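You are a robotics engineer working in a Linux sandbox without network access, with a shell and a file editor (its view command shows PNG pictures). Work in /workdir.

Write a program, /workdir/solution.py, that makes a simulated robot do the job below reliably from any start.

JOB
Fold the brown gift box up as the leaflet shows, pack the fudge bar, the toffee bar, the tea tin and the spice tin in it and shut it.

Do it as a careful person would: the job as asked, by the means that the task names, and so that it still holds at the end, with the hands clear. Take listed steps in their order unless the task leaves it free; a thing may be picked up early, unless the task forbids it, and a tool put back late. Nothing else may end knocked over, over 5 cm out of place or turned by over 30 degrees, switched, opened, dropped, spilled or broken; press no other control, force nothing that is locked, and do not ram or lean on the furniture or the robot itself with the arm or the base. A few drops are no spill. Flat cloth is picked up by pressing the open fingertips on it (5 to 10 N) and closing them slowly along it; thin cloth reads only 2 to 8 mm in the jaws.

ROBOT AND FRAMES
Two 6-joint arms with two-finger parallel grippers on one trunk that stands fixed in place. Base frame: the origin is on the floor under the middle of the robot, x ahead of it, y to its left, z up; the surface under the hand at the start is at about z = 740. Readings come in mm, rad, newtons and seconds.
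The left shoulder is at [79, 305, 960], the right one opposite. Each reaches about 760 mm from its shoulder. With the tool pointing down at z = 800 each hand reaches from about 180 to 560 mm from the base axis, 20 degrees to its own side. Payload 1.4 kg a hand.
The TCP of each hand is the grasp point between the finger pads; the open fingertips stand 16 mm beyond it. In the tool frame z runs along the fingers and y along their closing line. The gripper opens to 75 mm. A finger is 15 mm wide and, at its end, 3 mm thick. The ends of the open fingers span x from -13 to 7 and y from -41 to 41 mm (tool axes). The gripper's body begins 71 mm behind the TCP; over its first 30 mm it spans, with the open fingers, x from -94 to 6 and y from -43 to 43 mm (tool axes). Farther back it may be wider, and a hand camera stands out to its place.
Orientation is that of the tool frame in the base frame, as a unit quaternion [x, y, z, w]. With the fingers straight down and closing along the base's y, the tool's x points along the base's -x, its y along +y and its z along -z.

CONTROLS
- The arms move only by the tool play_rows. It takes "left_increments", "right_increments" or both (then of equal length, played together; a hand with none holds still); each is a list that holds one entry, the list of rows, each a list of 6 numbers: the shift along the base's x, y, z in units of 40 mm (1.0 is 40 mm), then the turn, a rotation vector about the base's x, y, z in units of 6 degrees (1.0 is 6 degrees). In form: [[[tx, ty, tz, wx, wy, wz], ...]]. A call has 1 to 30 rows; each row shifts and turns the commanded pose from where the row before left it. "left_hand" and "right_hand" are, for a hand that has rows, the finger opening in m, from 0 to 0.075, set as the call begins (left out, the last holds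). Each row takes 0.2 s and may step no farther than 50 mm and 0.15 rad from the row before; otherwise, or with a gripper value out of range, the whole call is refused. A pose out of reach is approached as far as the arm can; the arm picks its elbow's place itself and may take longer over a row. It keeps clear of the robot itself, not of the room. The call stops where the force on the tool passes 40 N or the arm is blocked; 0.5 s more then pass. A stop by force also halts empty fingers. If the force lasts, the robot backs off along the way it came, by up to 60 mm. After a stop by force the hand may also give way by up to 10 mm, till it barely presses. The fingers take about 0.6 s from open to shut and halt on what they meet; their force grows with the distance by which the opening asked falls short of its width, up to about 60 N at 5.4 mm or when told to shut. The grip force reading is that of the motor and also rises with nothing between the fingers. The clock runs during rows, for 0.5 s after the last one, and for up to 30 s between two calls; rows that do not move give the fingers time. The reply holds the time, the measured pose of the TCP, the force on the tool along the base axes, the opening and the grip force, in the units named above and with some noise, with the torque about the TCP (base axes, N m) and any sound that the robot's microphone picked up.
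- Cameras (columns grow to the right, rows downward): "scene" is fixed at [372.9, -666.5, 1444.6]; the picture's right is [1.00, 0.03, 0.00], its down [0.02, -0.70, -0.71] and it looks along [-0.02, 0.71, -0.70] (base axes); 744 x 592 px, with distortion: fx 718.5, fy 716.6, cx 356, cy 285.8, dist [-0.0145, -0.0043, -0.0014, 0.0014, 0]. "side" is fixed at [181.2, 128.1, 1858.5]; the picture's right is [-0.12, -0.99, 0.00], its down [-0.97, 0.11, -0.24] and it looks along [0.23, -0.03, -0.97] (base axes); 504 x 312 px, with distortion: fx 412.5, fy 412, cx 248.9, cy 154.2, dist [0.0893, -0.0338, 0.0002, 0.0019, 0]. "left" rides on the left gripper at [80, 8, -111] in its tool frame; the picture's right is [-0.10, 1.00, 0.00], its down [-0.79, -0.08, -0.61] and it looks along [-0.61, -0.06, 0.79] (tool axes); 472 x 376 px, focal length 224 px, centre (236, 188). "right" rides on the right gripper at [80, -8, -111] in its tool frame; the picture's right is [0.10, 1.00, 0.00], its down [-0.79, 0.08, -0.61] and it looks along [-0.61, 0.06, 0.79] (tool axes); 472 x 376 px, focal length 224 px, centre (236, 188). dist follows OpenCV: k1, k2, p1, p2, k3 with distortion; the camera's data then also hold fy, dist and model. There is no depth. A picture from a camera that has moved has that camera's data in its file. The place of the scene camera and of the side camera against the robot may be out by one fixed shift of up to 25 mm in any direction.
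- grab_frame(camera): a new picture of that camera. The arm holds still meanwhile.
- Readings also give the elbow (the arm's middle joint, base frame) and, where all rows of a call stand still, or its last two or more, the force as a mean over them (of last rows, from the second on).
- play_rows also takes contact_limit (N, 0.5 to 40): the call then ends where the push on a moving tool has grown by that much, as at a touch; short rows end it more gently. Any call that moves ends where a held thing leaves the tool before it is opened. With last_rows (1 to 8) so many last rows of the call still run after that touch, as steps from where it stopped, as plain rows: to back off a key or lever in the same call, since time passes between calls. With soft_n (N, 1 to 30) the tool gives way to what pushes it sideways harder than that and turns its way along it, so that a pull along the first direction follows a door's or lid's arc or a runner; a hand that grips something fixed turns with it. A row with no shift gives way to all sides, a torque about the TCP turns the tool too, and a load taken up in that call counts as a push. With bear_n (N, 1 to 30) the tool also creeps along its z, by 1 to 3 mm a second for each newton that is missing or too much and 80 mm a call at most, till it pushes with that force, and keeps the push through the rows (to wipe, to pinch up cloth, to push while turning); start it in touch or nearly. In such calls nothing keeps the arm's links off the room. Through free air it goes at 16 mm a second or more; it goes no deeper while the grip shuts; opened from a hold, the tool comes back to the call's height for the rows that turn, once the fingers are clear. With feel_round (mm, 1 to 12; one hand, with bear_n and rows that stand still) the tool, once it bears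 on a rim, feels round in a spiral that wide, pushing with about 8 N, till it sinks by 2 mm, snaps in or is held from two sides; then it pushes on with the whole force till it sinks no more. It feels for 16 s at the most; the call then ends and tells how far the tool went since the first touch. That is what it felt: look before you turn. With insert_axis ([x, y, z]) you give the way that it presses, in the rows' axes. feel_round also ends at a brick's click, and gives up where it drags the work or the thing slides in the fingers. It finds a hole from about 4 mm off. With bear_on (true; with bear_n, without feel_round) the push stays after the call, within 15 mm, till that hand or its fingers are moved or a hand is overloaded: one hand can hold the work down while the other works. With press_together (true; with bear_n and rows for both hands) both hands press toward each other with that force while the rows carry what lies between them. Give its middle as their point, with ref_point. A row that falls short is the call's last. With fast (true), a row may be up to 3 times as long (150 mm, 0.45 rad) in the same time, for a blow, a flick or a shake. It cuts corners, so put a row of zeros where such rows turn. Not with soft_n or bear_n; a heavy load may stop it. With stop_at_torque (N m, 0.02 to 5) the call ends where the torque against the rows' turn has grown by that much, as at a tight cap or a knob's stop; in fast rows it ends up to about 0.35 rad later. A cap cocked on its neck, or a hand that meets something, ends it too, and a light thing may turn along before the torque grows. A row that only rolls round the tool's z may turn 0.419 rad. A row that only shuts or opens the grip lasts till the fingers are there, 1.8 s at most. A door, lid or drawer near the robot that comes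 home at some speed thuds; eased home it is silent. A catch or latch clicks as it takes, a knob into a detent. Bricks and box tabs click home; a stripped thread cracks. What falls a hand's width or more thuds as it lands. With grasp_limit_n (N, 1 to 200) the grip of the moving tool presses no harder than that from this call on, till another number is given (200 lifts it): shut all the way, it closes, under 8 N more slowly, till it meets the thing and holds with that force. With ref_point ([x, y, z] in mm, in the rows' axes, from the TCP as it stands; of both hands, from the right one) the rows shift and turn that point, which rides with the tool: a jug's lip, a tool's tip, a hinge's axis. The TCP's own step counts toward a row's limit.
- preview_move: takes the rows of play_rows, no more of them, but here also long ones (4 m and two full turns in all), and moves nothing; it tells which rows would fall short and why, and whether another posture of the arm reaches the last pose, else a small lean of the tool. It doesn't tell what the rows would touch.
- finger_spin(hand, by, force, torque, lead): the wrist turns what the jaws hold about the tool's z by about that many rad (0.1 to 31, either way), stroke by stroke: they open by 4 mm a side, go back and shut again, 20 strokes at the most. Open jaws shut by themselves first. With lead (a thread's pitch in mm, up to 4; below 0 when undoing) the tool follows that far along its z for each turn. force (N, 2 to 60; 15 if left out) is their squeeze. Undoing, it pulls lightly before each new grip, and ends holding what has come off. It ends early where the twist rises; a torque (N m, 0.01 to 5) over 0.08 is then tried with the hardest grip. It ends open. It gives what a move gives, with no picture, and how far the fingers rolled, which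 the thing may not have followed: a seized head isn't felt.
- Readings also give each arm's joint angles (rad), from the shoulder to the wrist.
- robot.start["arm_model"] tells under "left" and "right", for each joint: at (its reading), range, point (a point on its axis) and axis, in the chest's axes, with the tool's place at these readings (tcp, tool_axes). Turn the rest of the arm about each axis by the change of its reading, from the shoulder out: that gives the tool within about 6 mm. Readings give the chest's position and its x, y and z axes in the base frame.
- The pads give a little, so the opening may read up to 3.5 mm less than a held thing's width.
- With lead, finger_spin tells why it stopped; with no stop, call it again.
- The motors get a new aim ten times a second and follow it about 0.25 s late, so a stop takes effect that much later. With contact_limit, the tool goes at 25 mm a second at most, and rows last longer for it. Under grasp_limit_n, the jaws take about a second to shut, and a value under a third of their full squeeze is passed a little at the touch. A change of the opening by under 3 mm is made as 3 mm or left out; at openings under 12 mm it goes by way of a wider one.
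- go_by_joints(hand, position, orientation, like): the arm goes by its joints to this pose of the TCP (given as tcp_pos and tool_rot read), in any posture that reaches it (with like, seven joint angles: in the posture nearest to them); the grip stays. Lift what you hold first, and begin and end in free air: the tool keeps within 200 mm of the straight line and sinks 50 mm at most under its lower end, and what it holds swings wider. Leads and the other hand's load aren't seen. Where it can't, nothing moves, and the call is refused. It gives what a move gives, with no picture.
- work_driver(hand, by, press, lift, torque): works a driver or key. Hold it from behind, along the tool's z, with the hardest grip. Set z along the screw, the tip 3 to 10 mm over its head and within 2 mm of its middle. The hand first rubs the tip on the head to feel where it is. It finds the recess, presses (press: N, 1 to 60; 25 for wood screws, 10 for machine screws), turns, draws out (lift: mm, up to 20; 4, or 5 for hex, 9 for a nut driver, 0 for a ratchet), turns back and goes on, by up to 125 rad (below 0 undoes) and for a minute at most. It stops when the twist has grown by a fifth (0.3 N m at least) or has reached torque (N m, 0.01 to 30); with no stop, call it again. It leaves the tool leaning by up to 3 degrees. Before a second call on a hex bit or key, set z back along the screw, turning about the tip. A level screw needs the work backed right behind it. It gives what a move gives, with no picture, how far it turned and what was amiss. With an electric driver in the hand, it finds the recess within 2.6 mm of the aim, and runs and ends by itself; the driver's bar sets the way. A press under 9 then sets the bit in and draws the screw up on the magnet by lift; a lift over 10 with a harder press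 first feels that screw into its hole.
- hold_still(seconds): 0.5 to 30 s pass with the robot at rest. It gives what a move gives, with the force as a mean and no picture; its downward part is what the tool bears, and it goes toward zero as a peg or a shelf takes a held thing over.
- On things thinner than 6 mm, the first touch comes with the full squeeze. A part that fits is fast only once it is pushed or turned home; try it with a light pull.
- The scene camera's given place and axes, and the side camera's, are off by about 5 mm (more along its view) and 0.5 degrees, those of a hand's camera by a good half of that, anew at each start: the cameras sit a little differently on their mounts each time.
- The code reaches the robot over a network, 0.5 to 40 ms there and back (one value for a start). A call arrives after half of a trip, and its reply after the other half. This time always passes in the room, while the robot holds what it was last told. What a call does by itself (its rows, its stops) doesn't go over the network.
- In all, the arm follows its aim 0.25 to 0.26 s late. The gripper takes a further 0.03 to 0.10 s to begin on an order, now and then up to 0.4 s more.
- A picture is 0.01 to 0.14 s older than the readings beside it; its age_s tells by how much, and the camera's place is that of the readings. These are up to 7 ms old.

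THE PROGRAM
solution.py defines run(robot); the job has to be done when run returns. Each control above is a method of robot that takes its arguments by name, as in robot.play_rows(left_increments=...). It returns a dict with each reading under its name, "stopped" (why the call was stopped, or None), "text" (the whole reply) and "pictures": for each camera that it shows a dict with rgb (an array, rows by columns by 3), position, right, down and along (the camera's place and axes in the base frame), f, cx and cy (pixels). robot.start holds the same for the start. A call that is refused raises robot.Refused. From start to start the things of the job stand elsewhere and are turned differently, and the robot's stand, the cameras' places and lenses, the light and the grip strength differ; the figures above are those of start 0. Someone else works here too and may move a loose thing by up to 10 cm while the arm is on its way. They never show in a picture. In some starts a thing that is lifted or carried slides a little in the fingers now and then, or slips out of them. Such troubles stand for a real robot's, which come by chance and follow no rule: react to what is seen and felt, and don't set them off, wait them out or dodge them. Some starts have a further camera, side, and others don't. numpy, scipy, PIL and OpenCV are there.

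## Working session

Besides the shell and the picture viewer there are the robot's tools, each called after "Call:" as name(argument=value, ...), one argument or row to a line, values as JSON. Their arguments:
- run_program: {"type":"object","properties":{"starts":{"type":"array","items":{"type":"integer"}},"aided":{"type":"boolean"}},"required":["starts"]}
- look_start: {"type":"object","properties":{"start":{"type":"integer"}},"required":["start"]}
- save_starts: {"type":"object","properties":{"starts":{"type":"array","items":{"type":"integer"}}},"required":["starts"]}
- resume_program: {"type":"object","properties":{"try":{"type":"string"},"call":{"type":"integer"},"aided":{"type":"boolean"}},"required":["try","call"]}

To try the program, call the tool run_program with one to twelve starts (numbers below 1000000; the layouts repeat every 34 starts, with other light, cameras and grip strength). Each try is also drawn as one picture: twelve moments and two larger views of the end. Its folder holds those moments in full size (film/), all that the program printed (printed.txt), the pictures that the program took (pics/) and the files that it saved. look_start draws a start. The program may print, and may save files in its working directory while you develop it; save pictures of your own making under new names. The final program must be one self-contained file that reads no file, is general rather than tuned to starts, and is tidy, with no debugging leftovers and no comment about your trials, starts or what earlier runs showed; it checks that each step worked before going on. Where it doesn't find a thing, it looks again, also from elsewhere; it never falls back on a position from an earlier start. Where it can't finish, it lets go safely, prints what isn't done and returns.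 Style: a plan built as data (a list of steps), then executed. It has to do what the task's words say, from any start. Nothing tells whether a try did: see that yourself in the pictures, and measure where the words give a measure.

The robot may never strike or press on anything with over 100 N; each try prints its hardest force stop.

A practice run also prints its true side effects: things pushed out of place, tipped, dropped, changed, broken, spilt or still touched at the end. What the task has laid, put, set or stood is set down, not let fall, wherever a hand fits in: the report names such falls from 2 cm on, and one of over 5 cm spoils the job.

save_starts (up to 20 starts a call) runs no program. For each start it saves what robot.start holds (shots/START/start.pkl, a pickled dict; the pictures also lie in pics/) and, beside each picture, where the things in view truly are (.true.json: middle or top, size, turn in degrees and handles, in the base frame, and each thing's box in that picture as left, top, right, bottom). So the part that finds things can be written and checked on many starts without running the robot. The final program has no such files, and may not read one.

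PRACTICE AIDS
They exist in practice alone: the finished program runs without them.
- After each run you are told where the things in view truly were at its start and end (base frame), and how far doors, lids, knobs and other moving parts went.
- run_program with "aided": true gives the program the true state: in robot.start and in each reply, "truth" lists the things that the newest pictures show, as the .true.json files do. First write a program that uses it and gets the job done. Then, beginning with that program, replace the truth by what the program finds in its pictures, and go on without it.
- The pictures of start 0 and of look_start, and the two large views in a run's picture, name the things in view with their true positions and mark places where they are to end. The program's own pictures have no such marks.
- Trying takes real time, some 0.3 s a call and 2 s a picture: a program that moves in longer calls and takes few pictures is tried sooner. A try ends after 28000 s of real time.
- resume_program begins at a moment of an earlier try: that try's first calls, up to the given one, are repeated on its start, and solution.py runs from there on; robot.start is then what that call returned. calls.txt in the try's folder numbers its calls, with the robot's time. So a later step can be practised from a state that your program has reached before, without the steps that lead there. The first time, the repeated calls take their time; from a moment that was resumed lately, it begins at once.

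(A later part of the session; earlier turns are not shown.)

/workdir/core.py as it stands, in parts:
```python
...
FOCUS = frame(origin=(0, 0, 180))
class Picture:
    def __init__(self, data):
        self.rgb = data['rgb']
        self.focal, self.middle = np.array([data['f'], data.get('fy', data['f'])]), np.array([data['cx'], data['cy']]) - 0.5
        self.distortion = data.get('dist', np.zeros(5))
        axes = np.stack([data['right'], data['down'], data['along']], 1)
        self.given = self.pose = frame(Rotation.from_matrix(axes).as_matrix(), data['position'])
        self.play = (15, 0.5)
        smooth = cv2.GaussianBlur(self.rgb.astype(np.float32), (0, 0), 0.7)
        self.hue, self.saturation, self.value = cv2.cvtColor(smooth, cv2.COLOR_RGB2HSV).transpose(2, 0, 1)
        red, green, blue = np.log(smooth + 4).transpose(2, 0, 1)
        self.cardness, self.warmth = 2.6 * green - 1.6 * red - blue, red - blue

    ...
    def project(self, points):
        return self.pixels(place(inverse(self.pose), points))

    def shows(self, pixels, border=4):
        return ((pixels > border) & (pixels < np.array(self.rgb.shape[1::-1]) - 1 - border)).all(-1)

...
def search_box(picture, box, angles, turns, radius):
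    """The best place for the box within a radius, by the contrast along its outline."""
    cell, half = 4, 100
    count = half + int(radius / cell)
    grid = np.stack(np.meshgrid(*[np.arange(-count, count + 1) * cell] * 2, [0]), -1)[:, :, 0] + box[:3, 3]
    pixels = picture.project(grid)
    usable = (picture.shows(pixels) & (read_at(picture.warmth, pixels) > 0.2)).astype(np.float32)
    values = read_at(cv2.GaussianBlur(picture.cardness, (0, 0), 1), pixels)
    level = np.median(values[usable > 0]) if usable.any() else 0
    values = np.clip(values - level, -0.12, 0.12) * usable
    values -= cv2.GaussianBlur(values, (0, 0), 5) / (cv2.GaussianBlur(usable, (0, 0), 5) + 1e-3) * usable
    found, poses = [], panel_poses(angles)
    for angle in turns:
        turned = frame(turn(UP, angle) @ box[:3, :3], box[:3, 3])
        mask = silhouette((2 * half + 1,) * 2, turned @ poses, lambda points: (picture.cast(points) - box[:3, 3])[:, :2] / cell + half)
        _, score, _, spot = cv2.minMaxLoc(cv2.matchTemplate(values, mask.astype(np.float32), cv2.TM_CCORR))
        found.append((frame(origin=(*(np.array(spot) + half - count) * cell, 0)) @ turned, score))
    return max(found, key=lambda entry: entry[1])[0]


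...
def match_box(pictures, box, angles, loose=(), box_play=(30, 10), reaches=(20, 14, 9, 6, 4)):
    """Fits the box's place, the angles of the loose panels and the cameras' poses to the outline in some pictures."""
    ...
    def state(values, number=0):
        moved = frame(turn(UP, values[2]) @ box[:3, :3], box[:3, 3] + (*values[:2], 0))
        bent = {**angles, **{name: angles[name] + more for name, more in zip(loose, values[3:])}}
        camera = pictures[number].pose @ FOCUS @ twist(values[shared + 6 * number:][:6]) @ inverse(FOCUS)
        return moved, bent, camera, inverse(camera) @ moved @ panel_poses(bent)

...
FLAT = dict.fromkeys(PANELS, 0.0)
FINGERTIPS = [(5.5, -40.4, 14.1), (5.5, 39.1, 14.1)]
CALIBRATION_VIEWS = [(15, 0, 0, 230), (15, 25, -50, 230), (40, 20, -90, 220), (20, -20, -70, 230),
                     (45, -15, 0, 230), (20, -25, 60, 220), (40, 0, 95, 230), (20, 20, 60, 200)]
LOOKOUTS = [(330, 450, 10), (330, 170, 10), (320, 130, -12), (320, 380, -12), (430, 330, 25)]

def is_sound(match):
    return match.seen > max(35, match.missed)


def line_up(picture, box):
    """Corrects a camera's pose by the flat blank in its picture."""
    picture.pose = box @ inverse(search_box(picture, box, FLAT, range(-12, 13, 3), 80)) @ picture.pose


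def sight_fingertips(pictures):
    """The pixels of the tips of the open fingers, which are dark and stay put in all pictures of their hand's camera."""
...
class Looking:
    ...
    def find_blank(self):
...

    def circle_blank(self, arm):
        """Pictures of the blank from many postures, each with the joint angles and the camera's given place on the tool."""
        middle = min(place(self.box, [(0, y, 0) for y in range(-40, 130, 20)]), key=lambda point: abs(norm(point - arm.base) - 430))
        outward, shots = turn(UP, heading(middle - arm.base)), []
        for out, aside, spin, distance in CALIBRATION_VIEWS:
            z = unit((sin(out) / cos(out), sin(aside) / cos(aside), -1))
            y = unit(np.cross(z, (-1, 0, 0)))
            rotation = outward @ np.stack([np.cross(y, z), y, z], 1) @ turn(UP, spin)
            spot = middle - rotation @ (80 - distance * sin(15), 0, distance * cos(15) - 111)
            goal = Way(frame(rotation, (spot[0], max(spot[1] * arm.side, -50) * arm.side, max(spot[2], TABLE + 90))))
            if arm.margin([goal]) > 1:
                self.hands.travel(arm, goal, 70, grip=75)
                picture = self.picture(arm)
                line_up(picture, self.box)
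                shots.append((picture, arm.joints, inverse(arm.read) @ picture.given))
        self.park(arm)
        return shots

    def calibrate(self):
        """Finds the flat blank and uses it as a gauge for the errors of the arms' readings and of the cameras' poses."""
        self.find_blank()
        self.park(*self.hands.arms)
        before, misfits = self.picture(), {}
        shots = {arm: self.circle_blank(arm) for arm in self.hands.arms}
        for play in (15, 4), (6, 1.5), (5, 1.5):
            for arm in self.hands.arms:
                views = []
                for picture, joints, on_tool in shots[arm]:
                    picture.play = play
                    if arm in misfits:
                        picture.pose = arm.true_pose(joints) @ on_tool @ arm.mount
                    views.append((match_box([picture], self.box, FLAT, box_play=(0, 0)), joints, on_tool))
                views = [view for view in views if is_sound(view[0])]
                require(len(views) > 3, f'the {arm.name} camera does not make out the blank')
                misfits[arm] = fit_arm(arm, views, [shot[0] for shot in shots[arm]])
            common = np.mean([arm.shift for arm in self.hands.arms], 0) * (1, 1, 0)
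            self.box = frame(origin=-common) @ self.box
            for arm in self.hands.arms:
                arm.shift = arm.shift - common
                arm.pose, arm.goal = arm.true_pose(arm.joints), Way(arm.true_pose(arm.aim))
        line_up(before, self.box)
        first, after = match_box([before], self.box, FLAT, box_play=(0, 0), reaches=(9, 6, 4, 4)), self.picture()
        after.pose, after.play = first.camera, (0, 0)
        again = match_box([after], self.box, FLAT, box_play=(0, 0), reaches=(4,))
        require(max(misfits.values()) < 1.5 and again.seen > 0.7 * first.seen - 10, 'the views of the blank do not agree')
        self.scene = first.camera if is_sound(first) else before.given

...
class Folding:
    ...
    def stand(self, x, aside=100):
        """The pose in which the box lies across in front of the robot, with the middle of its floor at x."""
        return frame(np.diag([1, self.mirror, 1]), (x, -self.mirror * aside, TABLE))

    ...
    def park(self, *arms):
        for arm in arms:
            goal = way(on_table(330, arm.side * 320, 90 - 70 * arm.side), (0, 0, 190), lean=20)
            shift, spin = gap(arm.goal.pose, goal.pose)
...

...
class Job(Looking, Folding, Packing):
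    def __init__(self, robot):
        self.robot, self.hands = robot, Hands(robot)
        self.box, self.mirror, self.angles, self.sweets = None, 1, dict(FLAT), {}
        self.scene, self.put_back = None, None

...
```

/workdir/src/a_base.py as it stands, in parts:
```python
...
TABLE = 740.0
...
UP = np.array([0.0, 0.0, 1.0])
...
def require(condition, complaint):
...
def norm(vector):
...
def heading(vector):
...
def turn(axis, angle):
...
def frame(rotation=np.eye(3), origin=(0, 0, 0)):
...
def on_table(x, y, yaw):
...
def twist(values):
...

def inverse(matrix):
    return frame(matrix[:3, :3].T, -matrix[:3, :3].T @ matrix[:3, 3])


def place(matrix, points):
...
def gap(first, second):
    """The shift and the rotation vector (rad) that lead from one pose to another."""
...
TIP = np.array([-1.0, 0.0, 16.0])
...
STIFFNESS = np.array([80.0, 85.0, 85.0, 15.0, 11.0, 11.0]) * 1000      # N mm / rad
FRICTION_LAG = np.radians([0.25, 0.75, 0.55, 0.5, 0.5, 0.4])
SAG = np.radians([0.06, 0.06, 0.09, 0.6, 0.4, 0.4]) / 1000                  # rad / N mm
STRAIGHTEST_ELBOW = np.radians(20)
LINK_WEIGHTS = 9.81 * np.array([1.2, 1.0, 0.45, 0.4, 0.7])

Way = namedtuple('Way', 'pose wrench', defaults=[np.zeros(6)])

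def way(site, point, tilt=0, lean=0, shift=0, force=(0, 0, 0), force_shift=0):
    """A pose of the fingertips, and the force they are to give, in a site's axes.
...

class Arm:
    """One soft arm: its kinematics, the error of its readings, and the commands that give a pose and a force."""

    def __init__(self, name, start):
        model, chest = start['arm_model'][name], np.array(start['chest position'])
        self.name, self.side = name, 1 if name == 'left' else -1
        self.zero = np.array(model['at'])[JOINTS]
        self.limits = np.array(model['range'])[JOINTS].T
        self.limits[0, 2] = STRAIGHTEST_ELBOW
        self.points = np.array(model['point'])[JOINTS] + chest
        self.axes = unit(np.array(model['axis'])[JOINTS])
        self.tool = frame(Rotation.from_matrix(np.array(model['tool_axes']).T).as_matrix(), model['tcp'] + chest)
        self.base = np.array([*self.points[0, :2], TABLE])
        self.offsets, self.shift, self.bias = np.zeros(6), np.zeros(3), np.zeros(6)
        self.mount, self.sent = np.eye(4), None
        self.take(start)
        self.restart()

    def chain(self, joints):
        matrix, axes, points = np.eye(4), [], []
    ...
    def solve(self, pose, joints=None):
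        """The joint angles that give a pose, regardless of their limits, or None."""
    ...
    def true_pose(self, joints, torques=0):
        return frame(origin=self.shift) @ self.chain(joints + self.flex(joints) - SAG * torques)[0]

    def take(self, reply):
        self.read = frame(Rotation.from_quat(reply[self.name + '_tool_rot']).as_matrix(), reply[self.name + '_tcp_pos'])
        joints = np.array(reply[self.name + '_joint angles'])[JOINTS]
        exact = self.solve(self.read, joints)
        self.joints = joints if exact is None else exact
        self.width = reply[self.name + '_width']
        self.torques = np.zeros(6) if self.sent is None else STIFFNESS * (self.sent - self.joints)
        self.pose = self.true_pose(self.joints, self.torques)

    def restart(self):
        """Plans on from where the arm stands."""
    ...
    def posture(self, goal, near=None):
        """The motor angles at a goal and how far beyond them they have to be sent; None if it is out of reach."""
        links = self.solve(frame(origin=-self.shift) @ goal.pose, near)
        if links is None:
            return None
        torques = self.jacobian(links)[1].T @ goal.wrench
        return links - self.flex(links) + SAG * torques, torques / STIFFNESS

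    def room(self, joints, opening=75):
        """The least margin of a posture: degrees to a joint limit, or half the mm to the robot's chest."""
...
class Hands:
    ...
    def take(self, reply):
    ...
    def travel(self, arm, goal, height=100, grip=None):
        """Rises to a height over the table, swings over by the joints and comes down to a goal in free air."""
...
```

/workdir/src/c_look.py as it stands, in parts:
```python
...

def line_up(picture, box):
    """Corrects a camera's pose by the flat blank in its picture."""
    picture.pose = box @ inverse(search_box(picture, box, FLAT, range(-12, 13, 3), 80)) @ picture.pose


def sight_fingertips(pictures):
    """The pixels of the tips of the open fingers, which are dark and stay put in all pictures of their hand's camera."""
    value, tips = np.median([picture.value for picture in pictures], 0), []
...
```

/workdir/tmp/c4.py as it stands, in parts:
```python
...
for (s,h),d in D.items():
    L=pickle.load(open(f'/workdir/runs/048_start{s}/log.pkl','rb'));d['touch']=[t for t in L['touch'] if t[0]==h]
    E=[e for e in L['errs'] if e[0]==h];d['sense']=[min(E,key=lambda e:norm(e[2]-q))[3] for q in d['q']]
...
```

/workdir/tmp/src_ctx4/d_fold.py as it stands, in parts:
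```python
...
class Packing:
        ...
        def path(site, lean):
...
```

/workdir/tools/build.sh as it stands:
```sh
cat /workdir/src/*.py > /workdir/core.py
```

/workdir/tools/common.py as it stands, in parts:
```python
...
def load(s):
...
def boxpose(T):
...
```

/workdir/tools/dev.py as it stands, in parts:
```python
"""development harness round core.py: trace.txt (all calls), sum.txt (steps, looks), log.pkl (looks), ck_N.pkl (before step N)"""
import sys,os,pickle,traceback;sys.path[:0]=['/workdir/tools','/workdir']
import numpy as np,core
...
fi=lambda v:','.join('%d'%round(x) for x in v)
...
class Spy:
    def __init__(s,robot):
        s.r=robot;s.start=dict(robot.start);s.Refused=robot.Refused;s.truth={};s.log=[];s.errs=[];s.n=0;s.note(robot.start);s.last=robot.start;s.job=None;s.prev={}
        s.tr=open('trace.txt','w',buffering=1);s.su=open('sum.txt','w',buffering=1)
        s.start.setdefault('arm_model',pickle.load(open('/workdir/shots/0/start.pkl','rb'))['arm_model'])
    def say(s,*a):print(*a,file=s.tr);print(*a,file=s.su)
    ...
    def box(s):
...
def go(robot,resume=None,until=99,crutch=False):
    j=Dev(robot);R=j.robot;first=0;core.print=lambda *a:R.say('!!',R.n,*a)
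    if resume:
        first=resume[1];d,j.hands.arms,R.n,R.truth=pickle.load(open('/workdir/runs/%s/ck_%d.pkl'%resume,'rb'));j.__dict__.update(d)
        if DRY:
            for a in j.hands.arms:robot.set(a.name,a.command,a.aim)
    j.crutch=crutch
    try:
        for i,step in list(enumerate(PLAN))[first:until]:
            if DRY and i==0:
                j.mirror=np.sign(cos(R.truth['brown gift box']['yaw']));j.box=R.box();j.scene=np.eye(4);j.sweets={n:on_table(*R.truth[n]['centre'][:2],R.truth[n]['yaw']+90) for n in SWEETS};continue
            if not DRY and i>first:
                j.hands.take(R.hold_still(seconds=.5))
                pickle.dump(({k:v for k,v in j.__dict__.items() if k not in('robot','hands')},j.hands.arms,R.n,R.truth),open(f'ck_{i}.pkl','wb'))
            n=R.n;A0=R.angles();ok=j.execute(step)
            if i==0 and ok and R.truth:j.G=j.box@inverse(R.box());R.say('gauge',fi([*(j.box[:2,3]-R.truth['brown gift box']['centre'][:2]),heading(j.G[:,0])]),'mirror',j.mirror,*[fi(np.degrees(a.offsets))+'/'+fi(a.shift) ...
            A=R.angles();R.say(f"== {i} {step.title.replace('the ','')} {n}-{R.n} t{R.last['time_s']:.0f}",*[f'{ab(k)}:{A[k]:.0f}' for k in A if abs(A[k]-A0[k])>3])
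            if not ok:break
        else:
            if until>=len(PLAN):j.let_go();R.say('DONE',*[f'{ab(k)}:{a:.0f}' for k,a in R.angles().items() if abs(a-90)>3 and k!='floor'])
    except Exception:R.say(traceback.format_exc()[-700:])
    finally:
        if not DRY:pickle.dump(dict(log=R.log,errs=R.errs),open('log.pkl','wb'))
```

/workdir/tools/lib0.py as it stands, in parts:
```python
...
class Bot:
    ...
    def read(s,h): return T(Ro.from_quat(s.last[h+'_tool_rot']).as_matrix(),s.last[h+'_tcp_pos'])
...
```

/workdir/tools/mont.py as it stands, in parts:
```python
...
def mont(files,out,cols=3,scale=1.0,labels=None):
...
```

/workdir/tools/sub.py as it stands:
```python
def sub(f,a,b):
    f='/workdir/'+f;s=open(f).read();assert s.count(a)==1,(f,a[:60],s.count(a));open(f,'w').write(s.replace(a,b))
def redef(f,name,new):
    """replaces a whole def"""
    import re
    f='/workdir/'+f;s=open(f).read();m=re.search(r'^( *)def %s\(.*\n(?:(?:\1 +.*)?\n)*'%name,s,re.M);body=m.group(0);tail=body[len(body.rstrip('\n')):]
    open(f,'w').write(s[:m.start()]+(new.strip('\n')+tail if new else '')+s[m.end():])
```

```bash
cd /workdir && cat > tmp/p.py <<'E'
import sys;sys.path.insert(0,'/workdir/tools')
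from sub import *
A='src/a_base.py';C='src/c_look.py'
sub(A,"FRICTION_LAG = np.radians([0.25, 0.75, 0.55, 0.5, 0.5, 0.4])\n","FRICTION_LAG = np.radians([0.35, 0.75, 0.55, 0.5, 0.5, 0.4])\nBACKLASH = np.radians([0.11, 0, 0, 0, 0, 0])\n")
sub(A,"""        self.offsets, self.shift, self.bias = np.zeros(6), np.zeros(3), np.zeros(6)
        self.mount, self.sent = np.eye(4), None
        self.take(start)
        self.restart()
""",'''        self.ahead = self.solve(way(on_table(410, 280 * self.side, 90), (0, 0, 60)).pose)
        self.bias, self.sense, self.sent = np.zeros(6), np.zeros(6), None
        self.assume(np.zeros(len(ERROR_SPREAD)))
        self.take(start)
        self.restart()

    def assume(self, errors):
        """Sets the joints' offsets, the lean of the base, the miss of the tool when it is straight ahead, and the camera's seat."""
        offsets, lean, miss, mount = np.split(errors * ERROR_SPREAD, (6, 8, 11))
        self.offsets, self.mount, self.stand = np.radians(offsets), twist(mount), twist([0, 0, 0, *lean + BASE_LEAN, 0])
        self.stand[:3, 3] = gap(self.true_pose(self.ahead), self.chain(self.ahead)[0])[0] + miss
''')
sub(A,"STRAIGHTEST_ELBOW = np.radians(20)\n","STRAIGHTEST_ELBOW = np.radians(20)\nBASE_LEAN = (-0.15, -0.65)\nERROR_SPREAD = np.r_[0.6, 0.8, 0.8, 2.5, 1.5, 2.5, [0.4] * 2, [2.0] * 3, [2.5] * 3, [0.25] * 3]\n")
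sub(A,"return frame(origin=self.shift) @ self.chain(","return self.stand @ self.chain(")
sub(A,"self.solve(frame(origin=-self.shift) @ goal.pose, near)","self.solve(inverse(self.stand) @ goal.pose, near)")
sub(A,"self.joints = joints if exact is None else exact\n","self.joints = (joints if exact is None else exact) - BACKLASH * self.sense\n")
s=open(C).read();a=s.index('CALIBRATION_VIEWS =');b=s.index('LOOKOUTS =');open(C,'w').write(s[:a]+s[b:])
sub(C,"FINGERTIPS = [(5.5, -40.4, 14.1), (5.5, 39.1, 14.1)]","Shot = namedtuple('Shot', 'picture joints on_tool')\nFINGERTIPS = [(4.7, -40, 14.8), (4.7, 39.6, 14.8)]")
redef(C,'fit_arm','''
def fit_arms(shots, box):
    """Sets the arms' errors so that they explain their cameras' views of the blank; gives its place and the worst misfit."""
    play, views = np.diag(np.repeat([0.7, 0.2], 3) ** 2), {}
    for arm in shots:
        matches = [(shot, match_box([shot.picture], box, FLAT, box_play=(0, 0))) for shot in shots[arm]]
        views[arm] = [(shot, inverse(match.camera @ FOCUS) @ box, np.linalg.inv(np.linalg.cholesky(match.spread[3:, 3:] / 4 + play)))
                      for shot, match in matches if match.seen > max(40, 1.5 * match.missed)]
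        require(len(views[arm]) > 1, f'the {arm.name} camera does not make out the blank')
    tips = {arm: sight_fingertips([shot.picture for shot in shots[arm]]) for arm in shots}

    def misfits(arm, blank):
        shot = shots[arm][0]
        parts = [2 * np.ravel(shot.picture.pixels(place(inverse(shot.on_tool @ arm.mount), FINGERTIPS)) - tips[arm])]
        for shot, to_camera, whiten in views[arm]:
            shift, spin = gap(np.eye(4), to_camera @ inverse(blank) @ arm.true_pose(shot.joints) @ shot.on_tool @ arm.mount @ FOCUS)
            parts.append(whiten @ np.r_[shift, np.degrees(spin)])
        return np.concatenate(parts)

    def errors(values):
        for arm, own in zip(shots, np.split(values[3:], 2)):
            arm.assume(own)
        misfit = np.concatenate([misfits(arm, nudged(box, values)) for arm in shots])
        return np.r_[values[3:], np.sign(misfit) * 2 * np.log1p(misfit ** 2 / 4) ** 0.5]

    values = least_squares(errors, np.zeros(3 + 2 * len(ERROR_SPREAD)), ftol=1e-4, max_nfev=30).x
    errors(values)
    return nudged(box, values), max(np.median(abs(misfits(arm, nudged(box, values)))) + (len(views[arm]) < 4) for arm in shots)
''')
sub('src/a_base.py',"def inverse(matrix):",'''def nudged(pose, values):
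    """A pose slid along the table and turned on the spot."""
    return frame(turn(UP, values[2]) @ pose[:3, :3], pose[:3, 3] + (*values[:2], 0))


def inverse(matrix):''')
sub('src/b_see.py',"moved = frame(turn(UP, values[2]) @ box[:3, :3], box[:3, 3] + (*values[:2], 0))","moved = nudged(box, values)")
sub('src/b_see.py',"turned = frame(turn(UP, angle) @ box[:3, :3], box[:3, 3])","turned = nudged(box, (0, 0, angle))")
redef(C,'circle_blank','''
    def viewpoints(self, arm, count=7):
        """Postures, as unlike as can be, in which an arm keeps to its own side and its camera sees much of the blank."""
        toward, rim, options = -heading(place(self.box, (0, 60, 0)) - arm.base), self.rim()[::4], []
        picture = Picture(self.robot.start['pictures'][arm.name])
        on_tool = inverse(Arm(arm.name, self.robot.start).read) @ picture.given
        for joints in np.radians(self.dice.uniform((toward - 30, 0, 40, -10, 55, -100), (toward + 30, 65, 130, 82, 125, 100), (4000, 6))):
            pose = arm.chain(joints)[0]
            x, y, z = place(pose, [TIP, (-44, 0, -130), (80, 0, -111)]).T
            if 90 < z[0] - TABLE < 170 and pose[2, 2] < -0.7 and x.max() < 560 and (y * arm.side).min() > -70 and arm.room(joints) > 5:
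                picture.pose = pose @ on_tool
                pixels = picture.project(rim)
                clear = picture.shows(pixels, 15) & (pixels[:, 1] < np.maximum(150, 80 + abs(pixels[:, 0] - 236)))
                options.append((clear @ norm(rim - picture.pose[:3, 3]) ** -0.5, joints))
        require(len(options) > count, f'the {arm.name} camera cannot get a view of the blank')
        good = [joints for _, joints in sorted(options, key=lambda option: -option[0])[:max(count, len(options) // 3)]]
        chosen = good[:1]
        while len(chosen) < count:
            chosen.append(max(good, key=lambda joints: norm((joints - chosen) * (1, 1, 1, 1, 1.5, 0.6)).min()))
        return sorted(chosen, key=lambda joints: joints[5] * arm.side)

    def circle_blank(self, arm):
        shots = []
        for joints in self.viewpoints(arm):
            self.hands.travel(arm, Way(arm.true_pose(joints)), 70, grip=75)
            picture = self.picture(arm)
            line_up(picture, self.box)
            picture.play = (15, 4)
            shots.append(Shot(picture, arm.joints, inverse(arm.read) @ picture.given))
        self.park(arm)
        return shots
''')
redef(C,'calibrate','''
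    def calibrate(self):
        """Finds the flat blank and uses it as a gauge for the errors of the arms' readings and of the cameras' poses."""
        self.find_blank()
        self.park(*self.hands.arms)
        before, shots = self.picture(), {arm: self.circle_blank(arm) for arm in self.hands.arms}
        for _ in range(3):
            self.box, misfit = fit_arms(shots, self.box)
            for arm in shots:
                arm.pose, arm.goal = arm.true_pose(arm.joints), Way(arm.true_pose(arm.aim))
                for picture, joints, on_tool in shots[arm]:
                    picture.pose, picture.play = arm.true_pose(joints) @ on_tool @ arm.mount, (6, 1.5)
        line_up(before, self.box)
        first, after = match_box([before], self.box, FLAT, box_play=(0, 0), reaches=(9, 6, 4, 4)), self.picture()
        after.pose, after.play = first.camera, (0, 0)
        again = match_box([after], self.box, FLAT, box_play=(0, 0), reaches=(4,))
        require(misfit < 1.5 and again.seen > 0.7 * first.seen - 10, 'the views of the blank do not agree')
        self.scene = first.camera if is_sound(first) else before.given
''')
sub(A,"""        self.take(start)
        self.restart()
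""","""        self.take(start)
        self.restart()
        self.camera = inverse(self.read) @ camera_pose(start['pictures'][name])
""")
sub(A,"class Arm:",'''def camera_pose(data):
    return frame(Rotation.from_matrix(np.stack([data['right'], data['down'], data['along']], 1)).as_matrix(), data['position'])


class Arm:''')
sub('src/b_see.py',"""        axes = np.stack([data['right'], data['down'], data['along']], 1)
        self.given = self.pose = frame(Rotation.from_matrix(axes).as_matrix(), data['position'])
""","""        self.given = self.pose = camera_pose(data)
""")
sub(C,"""        on_tool = inverse(Arm(arm.name, self.robot.start).read) @ picture.given
""","")
sub(C,"picture.pose = pose @ on_tool\n","picture.pose = pose @ arm.camera\n")
sub('src/f_job.py',"self.scene, self.put_back = None, None","self.scene, self.put_back, self.dice = None, None, np.random.default_rng(0)")
sub('tools/dev.py',"s.start.setdefault('arm_model',pickle.load(open('/workdir/shots/0/start.pkl','rb'))['arm_model'])","s0=pickle.load(open('/workdir/shots/0/start.pkl','rb'));s.start.setdefault('arm_model',s0['arm_model']);s.start['pictures']=s.start.get('pictures') or s0['pictures']")
sub('tools/dev.py',"*[fi(np.degrees(a.offsets))+'/'+fi(a.shift) for a in j.hands.arms]","*[fi(np.degrees(a.offsets)) for a in j.hands.arms]")
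E
python tmp/p.py && sh tools/build.sh && export OMP_NUM_THREADS=1 && cat > tmp/c5.py <<'E'
import sys,pickle,time;sys.path[:0]=['/workdir/tools','/workdir']
from core import *
from common import load,boxpose
for s in map(int,sys.argv[1:]):
    D=pickle.load(open(f'runs/048_start{s}/log.pkl','rb'));st,T=load(s);c,th=boxpose(T)
    class R:start=st
    j=Job(R);j.box=D['log'][-1]['box'];E=[e for e in D['log'] if e['arm']];j.box=E[0]['box'];shots={};t=time.time();o=[]
    for a in j.hands.arms:
        shots[a]=[]
        for e in [e for e in E if e['arm']==a.name][:7]:
            p=Picture(e['data']);on=inverse(e['read'])@p.given;p.pose=a.true_pose(e['joints'])@on;line_up(p,j.box);p.play=(15,4);shots[a].append(Shot(p,e['joints'],on));o.append(np.r_[gap(on,a.camera)]*np.repeat([1,57],3))
    for _ in range(3):
        j.box,mis=fit_arms(shots,j.box)
        for a in shots:
            for p,q,on in shots[a]:p.pose,p.play=a.true_pose(q)@on@a.mount,(6,1.5)
    A={a.name:a for a in shots}
    print(s,(j.box[:2,3]-c).round(1),round(mis,2),*[np.degrees(a.offsets).round().astype(int) for a in shots],np.round([place(A[h].true_pose(q,tq),TIP)[2]-TABLE for h,q,tq,F in D['touch'][::2]],1),round(time.time()-t),abs(np.array(o)).max(0).round(1)[[0,3]],flush=True)
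    for a in shots:j.viewpoints(a)
print(np.degrees(j.viewpoints(a)).round())
E
python tmp/c5.py 0 4 6 13 15 17 > tmp/a.txt 2>&1 & python tmp/c5.py 23 26 28 29 32 33 > tmp/b.txt 2>&1; wait; cat tmp/a.txt; head -6 tmp/b.txt
```

```text
0 [-1.1 -0.7] 0.46 [ 0  0  0  0  1 -3] [ 0  0  0 -2 -2 -1] [] 7 [0.7 0.1]
4 [-1.5 -1.1] 0.46 [ 0  0  0  2  0 -1] [ 0  0  0  2 -1  2] [3.  3.2 4.2 3.2] 7 [0.5 0.2]
6 [-1. -0.] 0.5 [ 0 -1  0  4 -1 -1] [ 0  0  0  2 -1  0] [2.1 4.4 3.  2.2] 7 [0.4 0.2]
13 [-3.  -1.8] 0.43 [ 0  0  0  1  0 -3] [ 0  0  0  3  0 -1] [1.  3.5 3.6 2.9] 7 [0.4 0.2]
15 [-2.   0.1] 0.39 [ 0  0  0  1  1 -4] [0 0 0 0 1 0] [2.8 2.9] 6 [0.4 0.3]
17 [-1.  -0.6] 0.48 [ 0  0 -1  2  1 -2] [ 0  0  0 -3 -1 -1] [2.5 2.9 4. ] 6 [0.4 0.1]
[[ -58.   29.  107.    3.   76.   96.]
 [ -70.   54.   46.   54.  125.   62.]
 [ -87.   12.  118.   71.   71.   38.]
 [ -55.   59.   50.   36.   68.   19.]
 [ -30.   21.   94.   74.   70.  -56.]
 [ -48.   13.  129.    1.   70.  -89.]
 [ -64.   14.  121.   36.  124. -100.]]
23 [-1.7 -1. ] 0.44 [0 0 0 2 0 2] [ 0  0 -1  0  1  0] [2.8 2.1] 8 [0.3 0.2]
26 [-0.4 -0.7] 0.39 [0 0 0 2 0 2] [ 0  0  0 -4  2  2] [5.  4.7] 6 [0.6 0.1]
Traceback (most recent call last):
  File "/workdir/tmp/c5.py", line 13, in <module>
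    j.box,mis=fit_arms(shots,j.box)
              ~~~~~~~~^^^^^^^^^^^^^
```

```bash
cd /workdir && export OMP_NUM_THREADS=1; python tmp/c5.py 29 32 33 | head -3; python - <<'E'
import sys,pickle;sys.path[:0]=['/workdir/tools','/workdir']
from ov import *
from common import load,boxpose
for s in (0,4,6,13,15,17,23,26,28,29,32,33):
    L=pickle.load(open(f'runs/048_start{s}/log.pkl','rb'))['log'];c,th=boxpose(load(s)[1]);b=L[1]['box']
    print(s,(b[:2,3]-c).round(),round((heading(b[:,1])-90-np.degrees(th)+180)%360-180),end='; ')
E
C=4 K=.8 H=376 python tools/lv.py 048_start28 3 4 6 8
```

```text
29 [-0.6 -0.1] 0.51 [ 0  0  0 -4  1  3] [ 1 -1  0  0  3 -2] [5.5 5.3 3.3 3.3] 6 [0.4 0.1]
32 [-0.7  1.1] 0.42 [ 0  0  0  1 -1  5] [0 0 0 3 2 0] [3.  2.6 2.9 2.5] 6 [0.4 0.1]
33 [-2.6 -0.6] 0.49 [0 0 0 4 0 2] [1 0 0 2 3 1] [2.4 2.5 2.6 1.3] 7 [0.3 0.2]
0 [22. 17.] 0; 4 [ 8. -1.] 0; 6 [-7. 17.] 0; 13 [-1. 22.] 0; 15 [-21. -12.] 0; 17 [14. 12.] 0; 23 [ 9. 13.] 0; 26 [-8. -6.] 0; 28 [-10.  -2.] 0; 29 [-8. -4.] 0; 32 [  1. -15.] 0; 33 [-10.   9.] 0; Exception ignored on flushing sys.stdout:
BrokenPipeError: [Errno 32] Broken pipe
Traceback (most recent call last):
  File "/workdir/tools/lv.py", line 8, in <module>
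    ims.append(crop(p,e['box'],im,k,int(472*k),int(int(os.environ.get('H',280))*k)))
               ~~~~^^^^^^^^^^^^^^^^^^^^^^^^^^^^^^^^^^^^^^^^^^^^^^^^^^^^^^^^^^^^^^^^
  File "/workdir/tools/ov.py", line 12, in crop
    u=P.project(place(box,(0,60,20)))*k;x=int(np.clip(u[0]-w/2,0,max(0,im.shape[1]-w)));y=int(np.clip(u[1]-h/2,0,max(0,im.shape[0]-h)));return im[y:y+h,x:x+w]
                ~~~~~^^^^^^^^^^^^^^^
  File "/workdir/core.py", line 77, in place
    return np.asarray(points, float) @ matrix[:3, :3].T + matrix[:3, 3]
                                       ~~~~~~^^^^^^^^
TypeError: 'NoneType' object is not subscriptable
```

View /workdir/tmp/m.png

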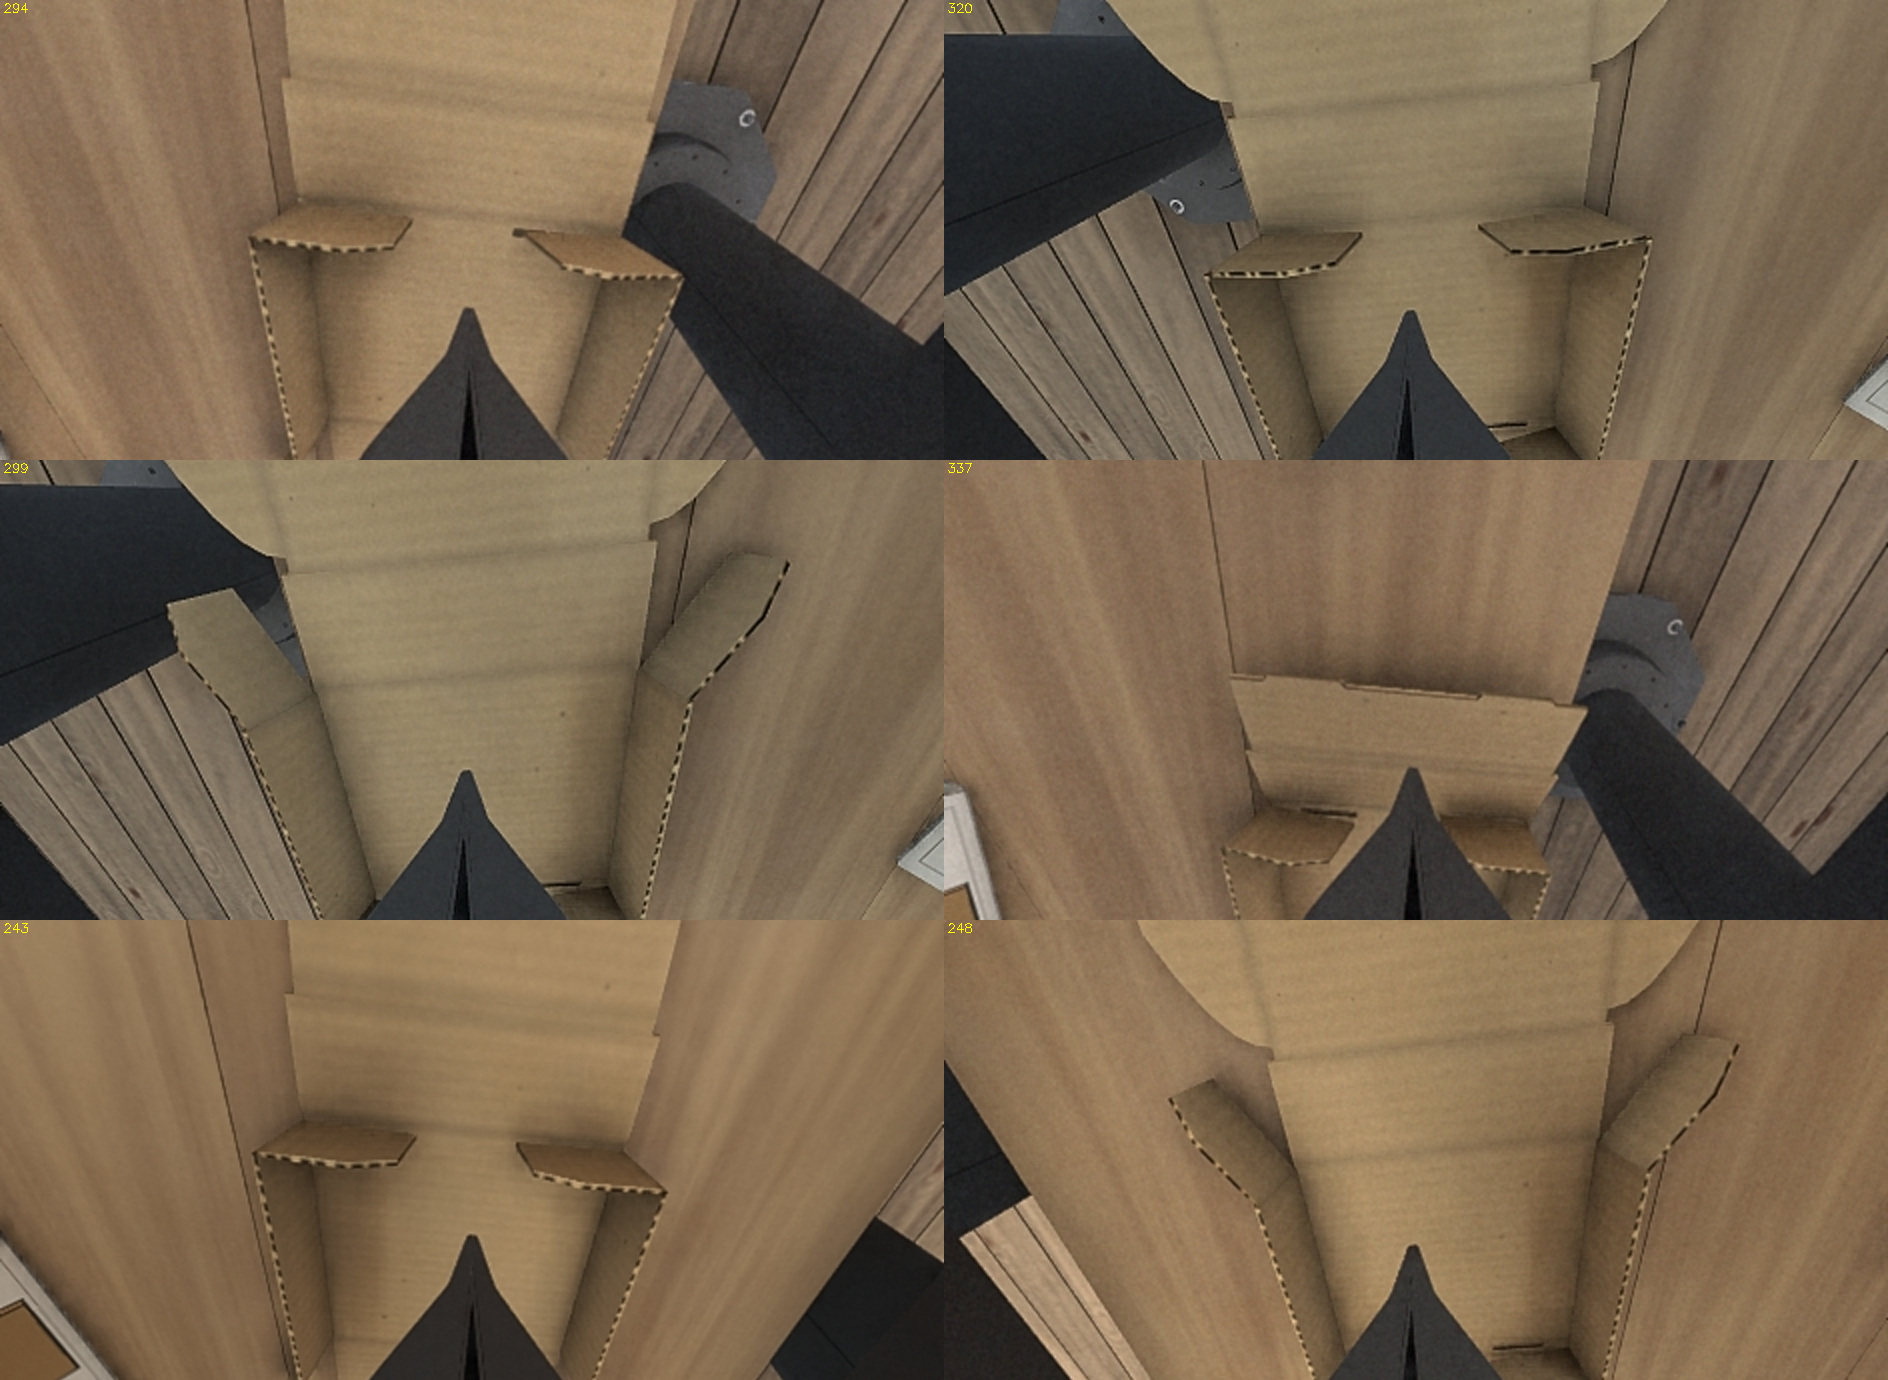

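```bash
cd /workdir && export OMP_NUM_THREADS=1; sed -i "s/^from ov import \*/from ov import *\nos.path.exists('\/workdir\/tmp\/m.png') and os.remove('\/workdir\/tmp\/m.png')/" tools/lv.py; python - <<'E'
import sys,pickle;sys.path[:0]=['/workdir/tools','/workdir']
from ov import *
from common import load,boxpose
D={**pickle.load(open('tmp/c1_a.pkl','rb')),**pickle.load(open('tmp/c1_b.pkl','rb'))}
for s,h in ((28,'left'),(17,'right'),(13,'right'),(15,'right')):
    L=pickle.load(open(f'runs/048_start{s}/log.pkl','rb'))['log'];a=Arm(h,load(s)[0]);d=D[s,h];print(s,h,end=': ')
    for e,m0 in zip([e for e in L if e['arm']==h],d['m']):
        p=Picture(e['data']);p.pose=p0=a.true_pose(e['joints'])@inverse(e['read'])@p.given;p.play=(15,4);b=e['box']
        er=lambda c:round(norm(gap(inverse(d['box'])@m0.camera@FOCUS,inverse(b@np.diag([np.linalg.det(b),1,1,1]))@c@FOCUS)[0]))
        m1=match_box([p],b,FLAT,box_play=(0,0));line_up(p,b);m=match_box([p],b,FLAT,box_play=(0,0));print(f'{er(p0)}>{er(m1.camera)}({m1.seen}/{m1.missed}) L{er(p.pose)}>{er(m.camera)}({m.seen}/{m.missed})',end=' | ')
    print()
E
```

```text
28 left: 17>0(144/22) L64>56(103/72) | 22>29(16/148) L24>0(158/13) | 16>1(147/14) L75>57(111/171) | 18>0(177/24) L82>76(91/129) | 17>5(76/101) L56>46(64/150) | 
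17 right: 27>0(169/29) L65>46(103/87) | 28>18(159/55) L67>44(111/62) | 24>10(170/36) L84>81(62/179) | 25>15(117/53) L23>4(118/38) | 24>14(67/65) L80>78(56/58) | 23>9(144/41) L52>27(114/55) | 25>18(54/50) L10>8(71/5) | 
13 right: 16>15(153/22) L33>32(151/27) | 20>0(146/27) L11>0(146/28) | 18>1(142/13) L76>72(124/65) | 12>4(142/31) L46>31(87/100) | 20>3(195/27) L68>65(202/57) | 18>0(189/10) L16>1(191/12) | 18>1(143/15) L70>66(100/94) | 19>10(149/40) L16>9(153/37) | 15>6(93/11) L11>6(93/13) | 
15 right: 22>14(142/63) L7>0(169/29) | 23>26(44/57) L56>44(67/45) | 21>12(126/41) L25>17(125/44) | 21>13(102/31) L20>1(120/13) | 21>21(80/35) L10>5(106/15) | 
```

```bash
cd /workdir && export OMP_NUM_THREADS=1; cat > tmp/p.py <<'E'
import sys;sys.path.insert(0,'/workdir/tools')
from sub import *
A='src/a_base.py';C='src/c_look.py'
redef(C,'line_up','''
def line_up(picture, box):
    """Corrects a camera's pose by the flat blank in its picture."""
    starts = [nudged(box, (x, y, 0)) for x, y in ((0, 0), *product((-16, 16), repeat=2))]
    match = max((match_box([picture], start, FLAT, box_play=(0, 0)) for start in starts), key=merit)
    picture.pose = box @ inverse(match.box) @ match.camera
''')
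sub(C,"""            line_up(picture, self.box)
            picture.play = (15, 4)
""","""            picture.play = (15, 3)
            line_up(picture, self.box)
""")
sub('tmp/c5.py',"line_up(p,j.box);p.play=(15,4)","p.play=(15,3);line_up(p,j.box)")
sub('tmp/c5.py',"print(np.degrees(j.viewpoints(a)).round())","")
sub('tmp/c5.py',"    for a in shots:j.viewpoints(a)","""    for a in shots:j.viewpoints(a)
    p=Picture(D['log'][1]['data']);line_up(p,j.box);m=match_box([p],j.box,FLAT,box_play=(0,0),reaches=(9,6,4,4));print('  scene',m.seen,m.missed,(m.camera[:3,3]-p.given[:3,3]).round())""")
sub('tmp/c5.py',",abs(np.array(o)).max(0).round(1)[[0,3]],flush=True",",end=''")
E
python tmp/p.py; sh tools/build.sh; python tmp/c5.py 0 4 6 13 15 17 > tmp/a.txt 2>&1 & python tmp/c5.py 23 26 28 29 32 33 > tmp/b.txt 2>&1; wait; cat tmp/a.txt tmp/b.txt | tr -s ' '
```

```text
0 [-1.2 -0.7] 0.42 [ 0 0 0 0 1 -3] [ 0 0 0 -2 -2 -1] [] 9 scene 162 16 [-12. -20. 6.]
4 [-1.6 -1.1] 0.49 [ 0 0 0 2 0 -1] [ 0 0 1 2 -1 2] [3. 3.2 4.2 3.2] 8 scene 262 22 [-7. 1. 4.]
6 [-1. -0.1] 0.5 [ 0 0 0 4 -1 -1] [ 0 0 0 2 -1 0] [2.1 4.4 3. 2.2] 9 scene 280 32 [ 5. -17. 6.]
13 [-2.8 -1.6] 0.43 [ 0 0 0 1 0 -3] [ 0 0 0 3 0 -1] [1. 3.5 3.7 3. ] 9 scene 260 8 [ -5. -24. -3.]
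15 [-1.9 0.1] 0.39 [ 0 0 0 1 1 -4] [0 0 0 0 1 0] [2.8 2.9] 8 scene 277 25 [17. 13. 2.]
17 [-1. -0.5] 0.52 [ 0 0 -1 2 1 -2] [ 0 0 0 -3 -1 -1] [2.6 2.9 4. ] 9 scene 253 46 [-9. -9. -3.]
23 [-1.8 -1.1] 0.45 [0 0 0 2 0 2] [ 0 0 -1 0 1 0] [2.8 2.1] 9 scene 221 70 [ -9. -14. 0.]
26 [-0.4 -0.6] 0.4 [0 0 0 2 0 2] [ 0 0 0 -4 2 2] [5. 4.8] 8 scene 228 41 [ 9. 10. -1.]
28 [-0.9 -2.9] 0.63 [ 1 1 -2 6 1 -1] [0 0 0 1 0 3] [] 8 scene 284 4 [ 3. -2. 6.]
29 [-0.4 -0.2] 0.51 [ 0 0 0 -4 1 3] [ 0 -1 0 0 3 -2] [5.3 5.2 3.3 3.3] 9 scene 249 6 [ 8. 1. -1.]
32 [-0.7 1.1] 0.43 [ 0 0 0 1 -1 5] [0 0 0 3 2 0] [3. 2.6 3. 2.6] 9 scene 311 4 [ 2. 7. -2.]
33 [-2.6 -0.6] 0.49 [0 0 0 4 0 2] [1 0 0 2 3 1] [2.5 2.5 2.5 1.3] 9 scene 296 11 [ 8. -3. -8.]
```

```bash
cd /workdir && export OMP_NUM_THREADS=1; cat > tmp/d1.py <<'E'
import sys,pickle;sys.path[:0]=['/workdir/tools','/workdir']
from ov import *
def speckle(p):
    return np.sqrt(np.maximum(cv2.cornerMinEigenVal(np.log(p.value+20),5),0))
if __name__=='__main__':
  ims=[]
  for r,n in (('047_start13',294),('047_start13',320),('047_start6',243),('047_start6',248)):
    e=[e for e in pickle.load(open(f'runs/{r}/log.pkl','rb'))['log'] if e['n']==n][0];s=speckle(Picture(e['data']));print(np.percentile(s,(50,90,99)).round(4))
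    ims.append(cv2.cvtColor(np.uint8(np.clip(s[:230]/.05,0,1)*255),cv2.COLOR_GRAY2BGR))
  mont(ims,'tmp/m.png',2)
E
python tmp/d1.py
```

```text
[0.0132 0.0307 0.1077]
[0.0116 0.0299 0.1405]
[0.0063 0.0255 0.1259]
[0.0108 0.0279 0.1133]
```

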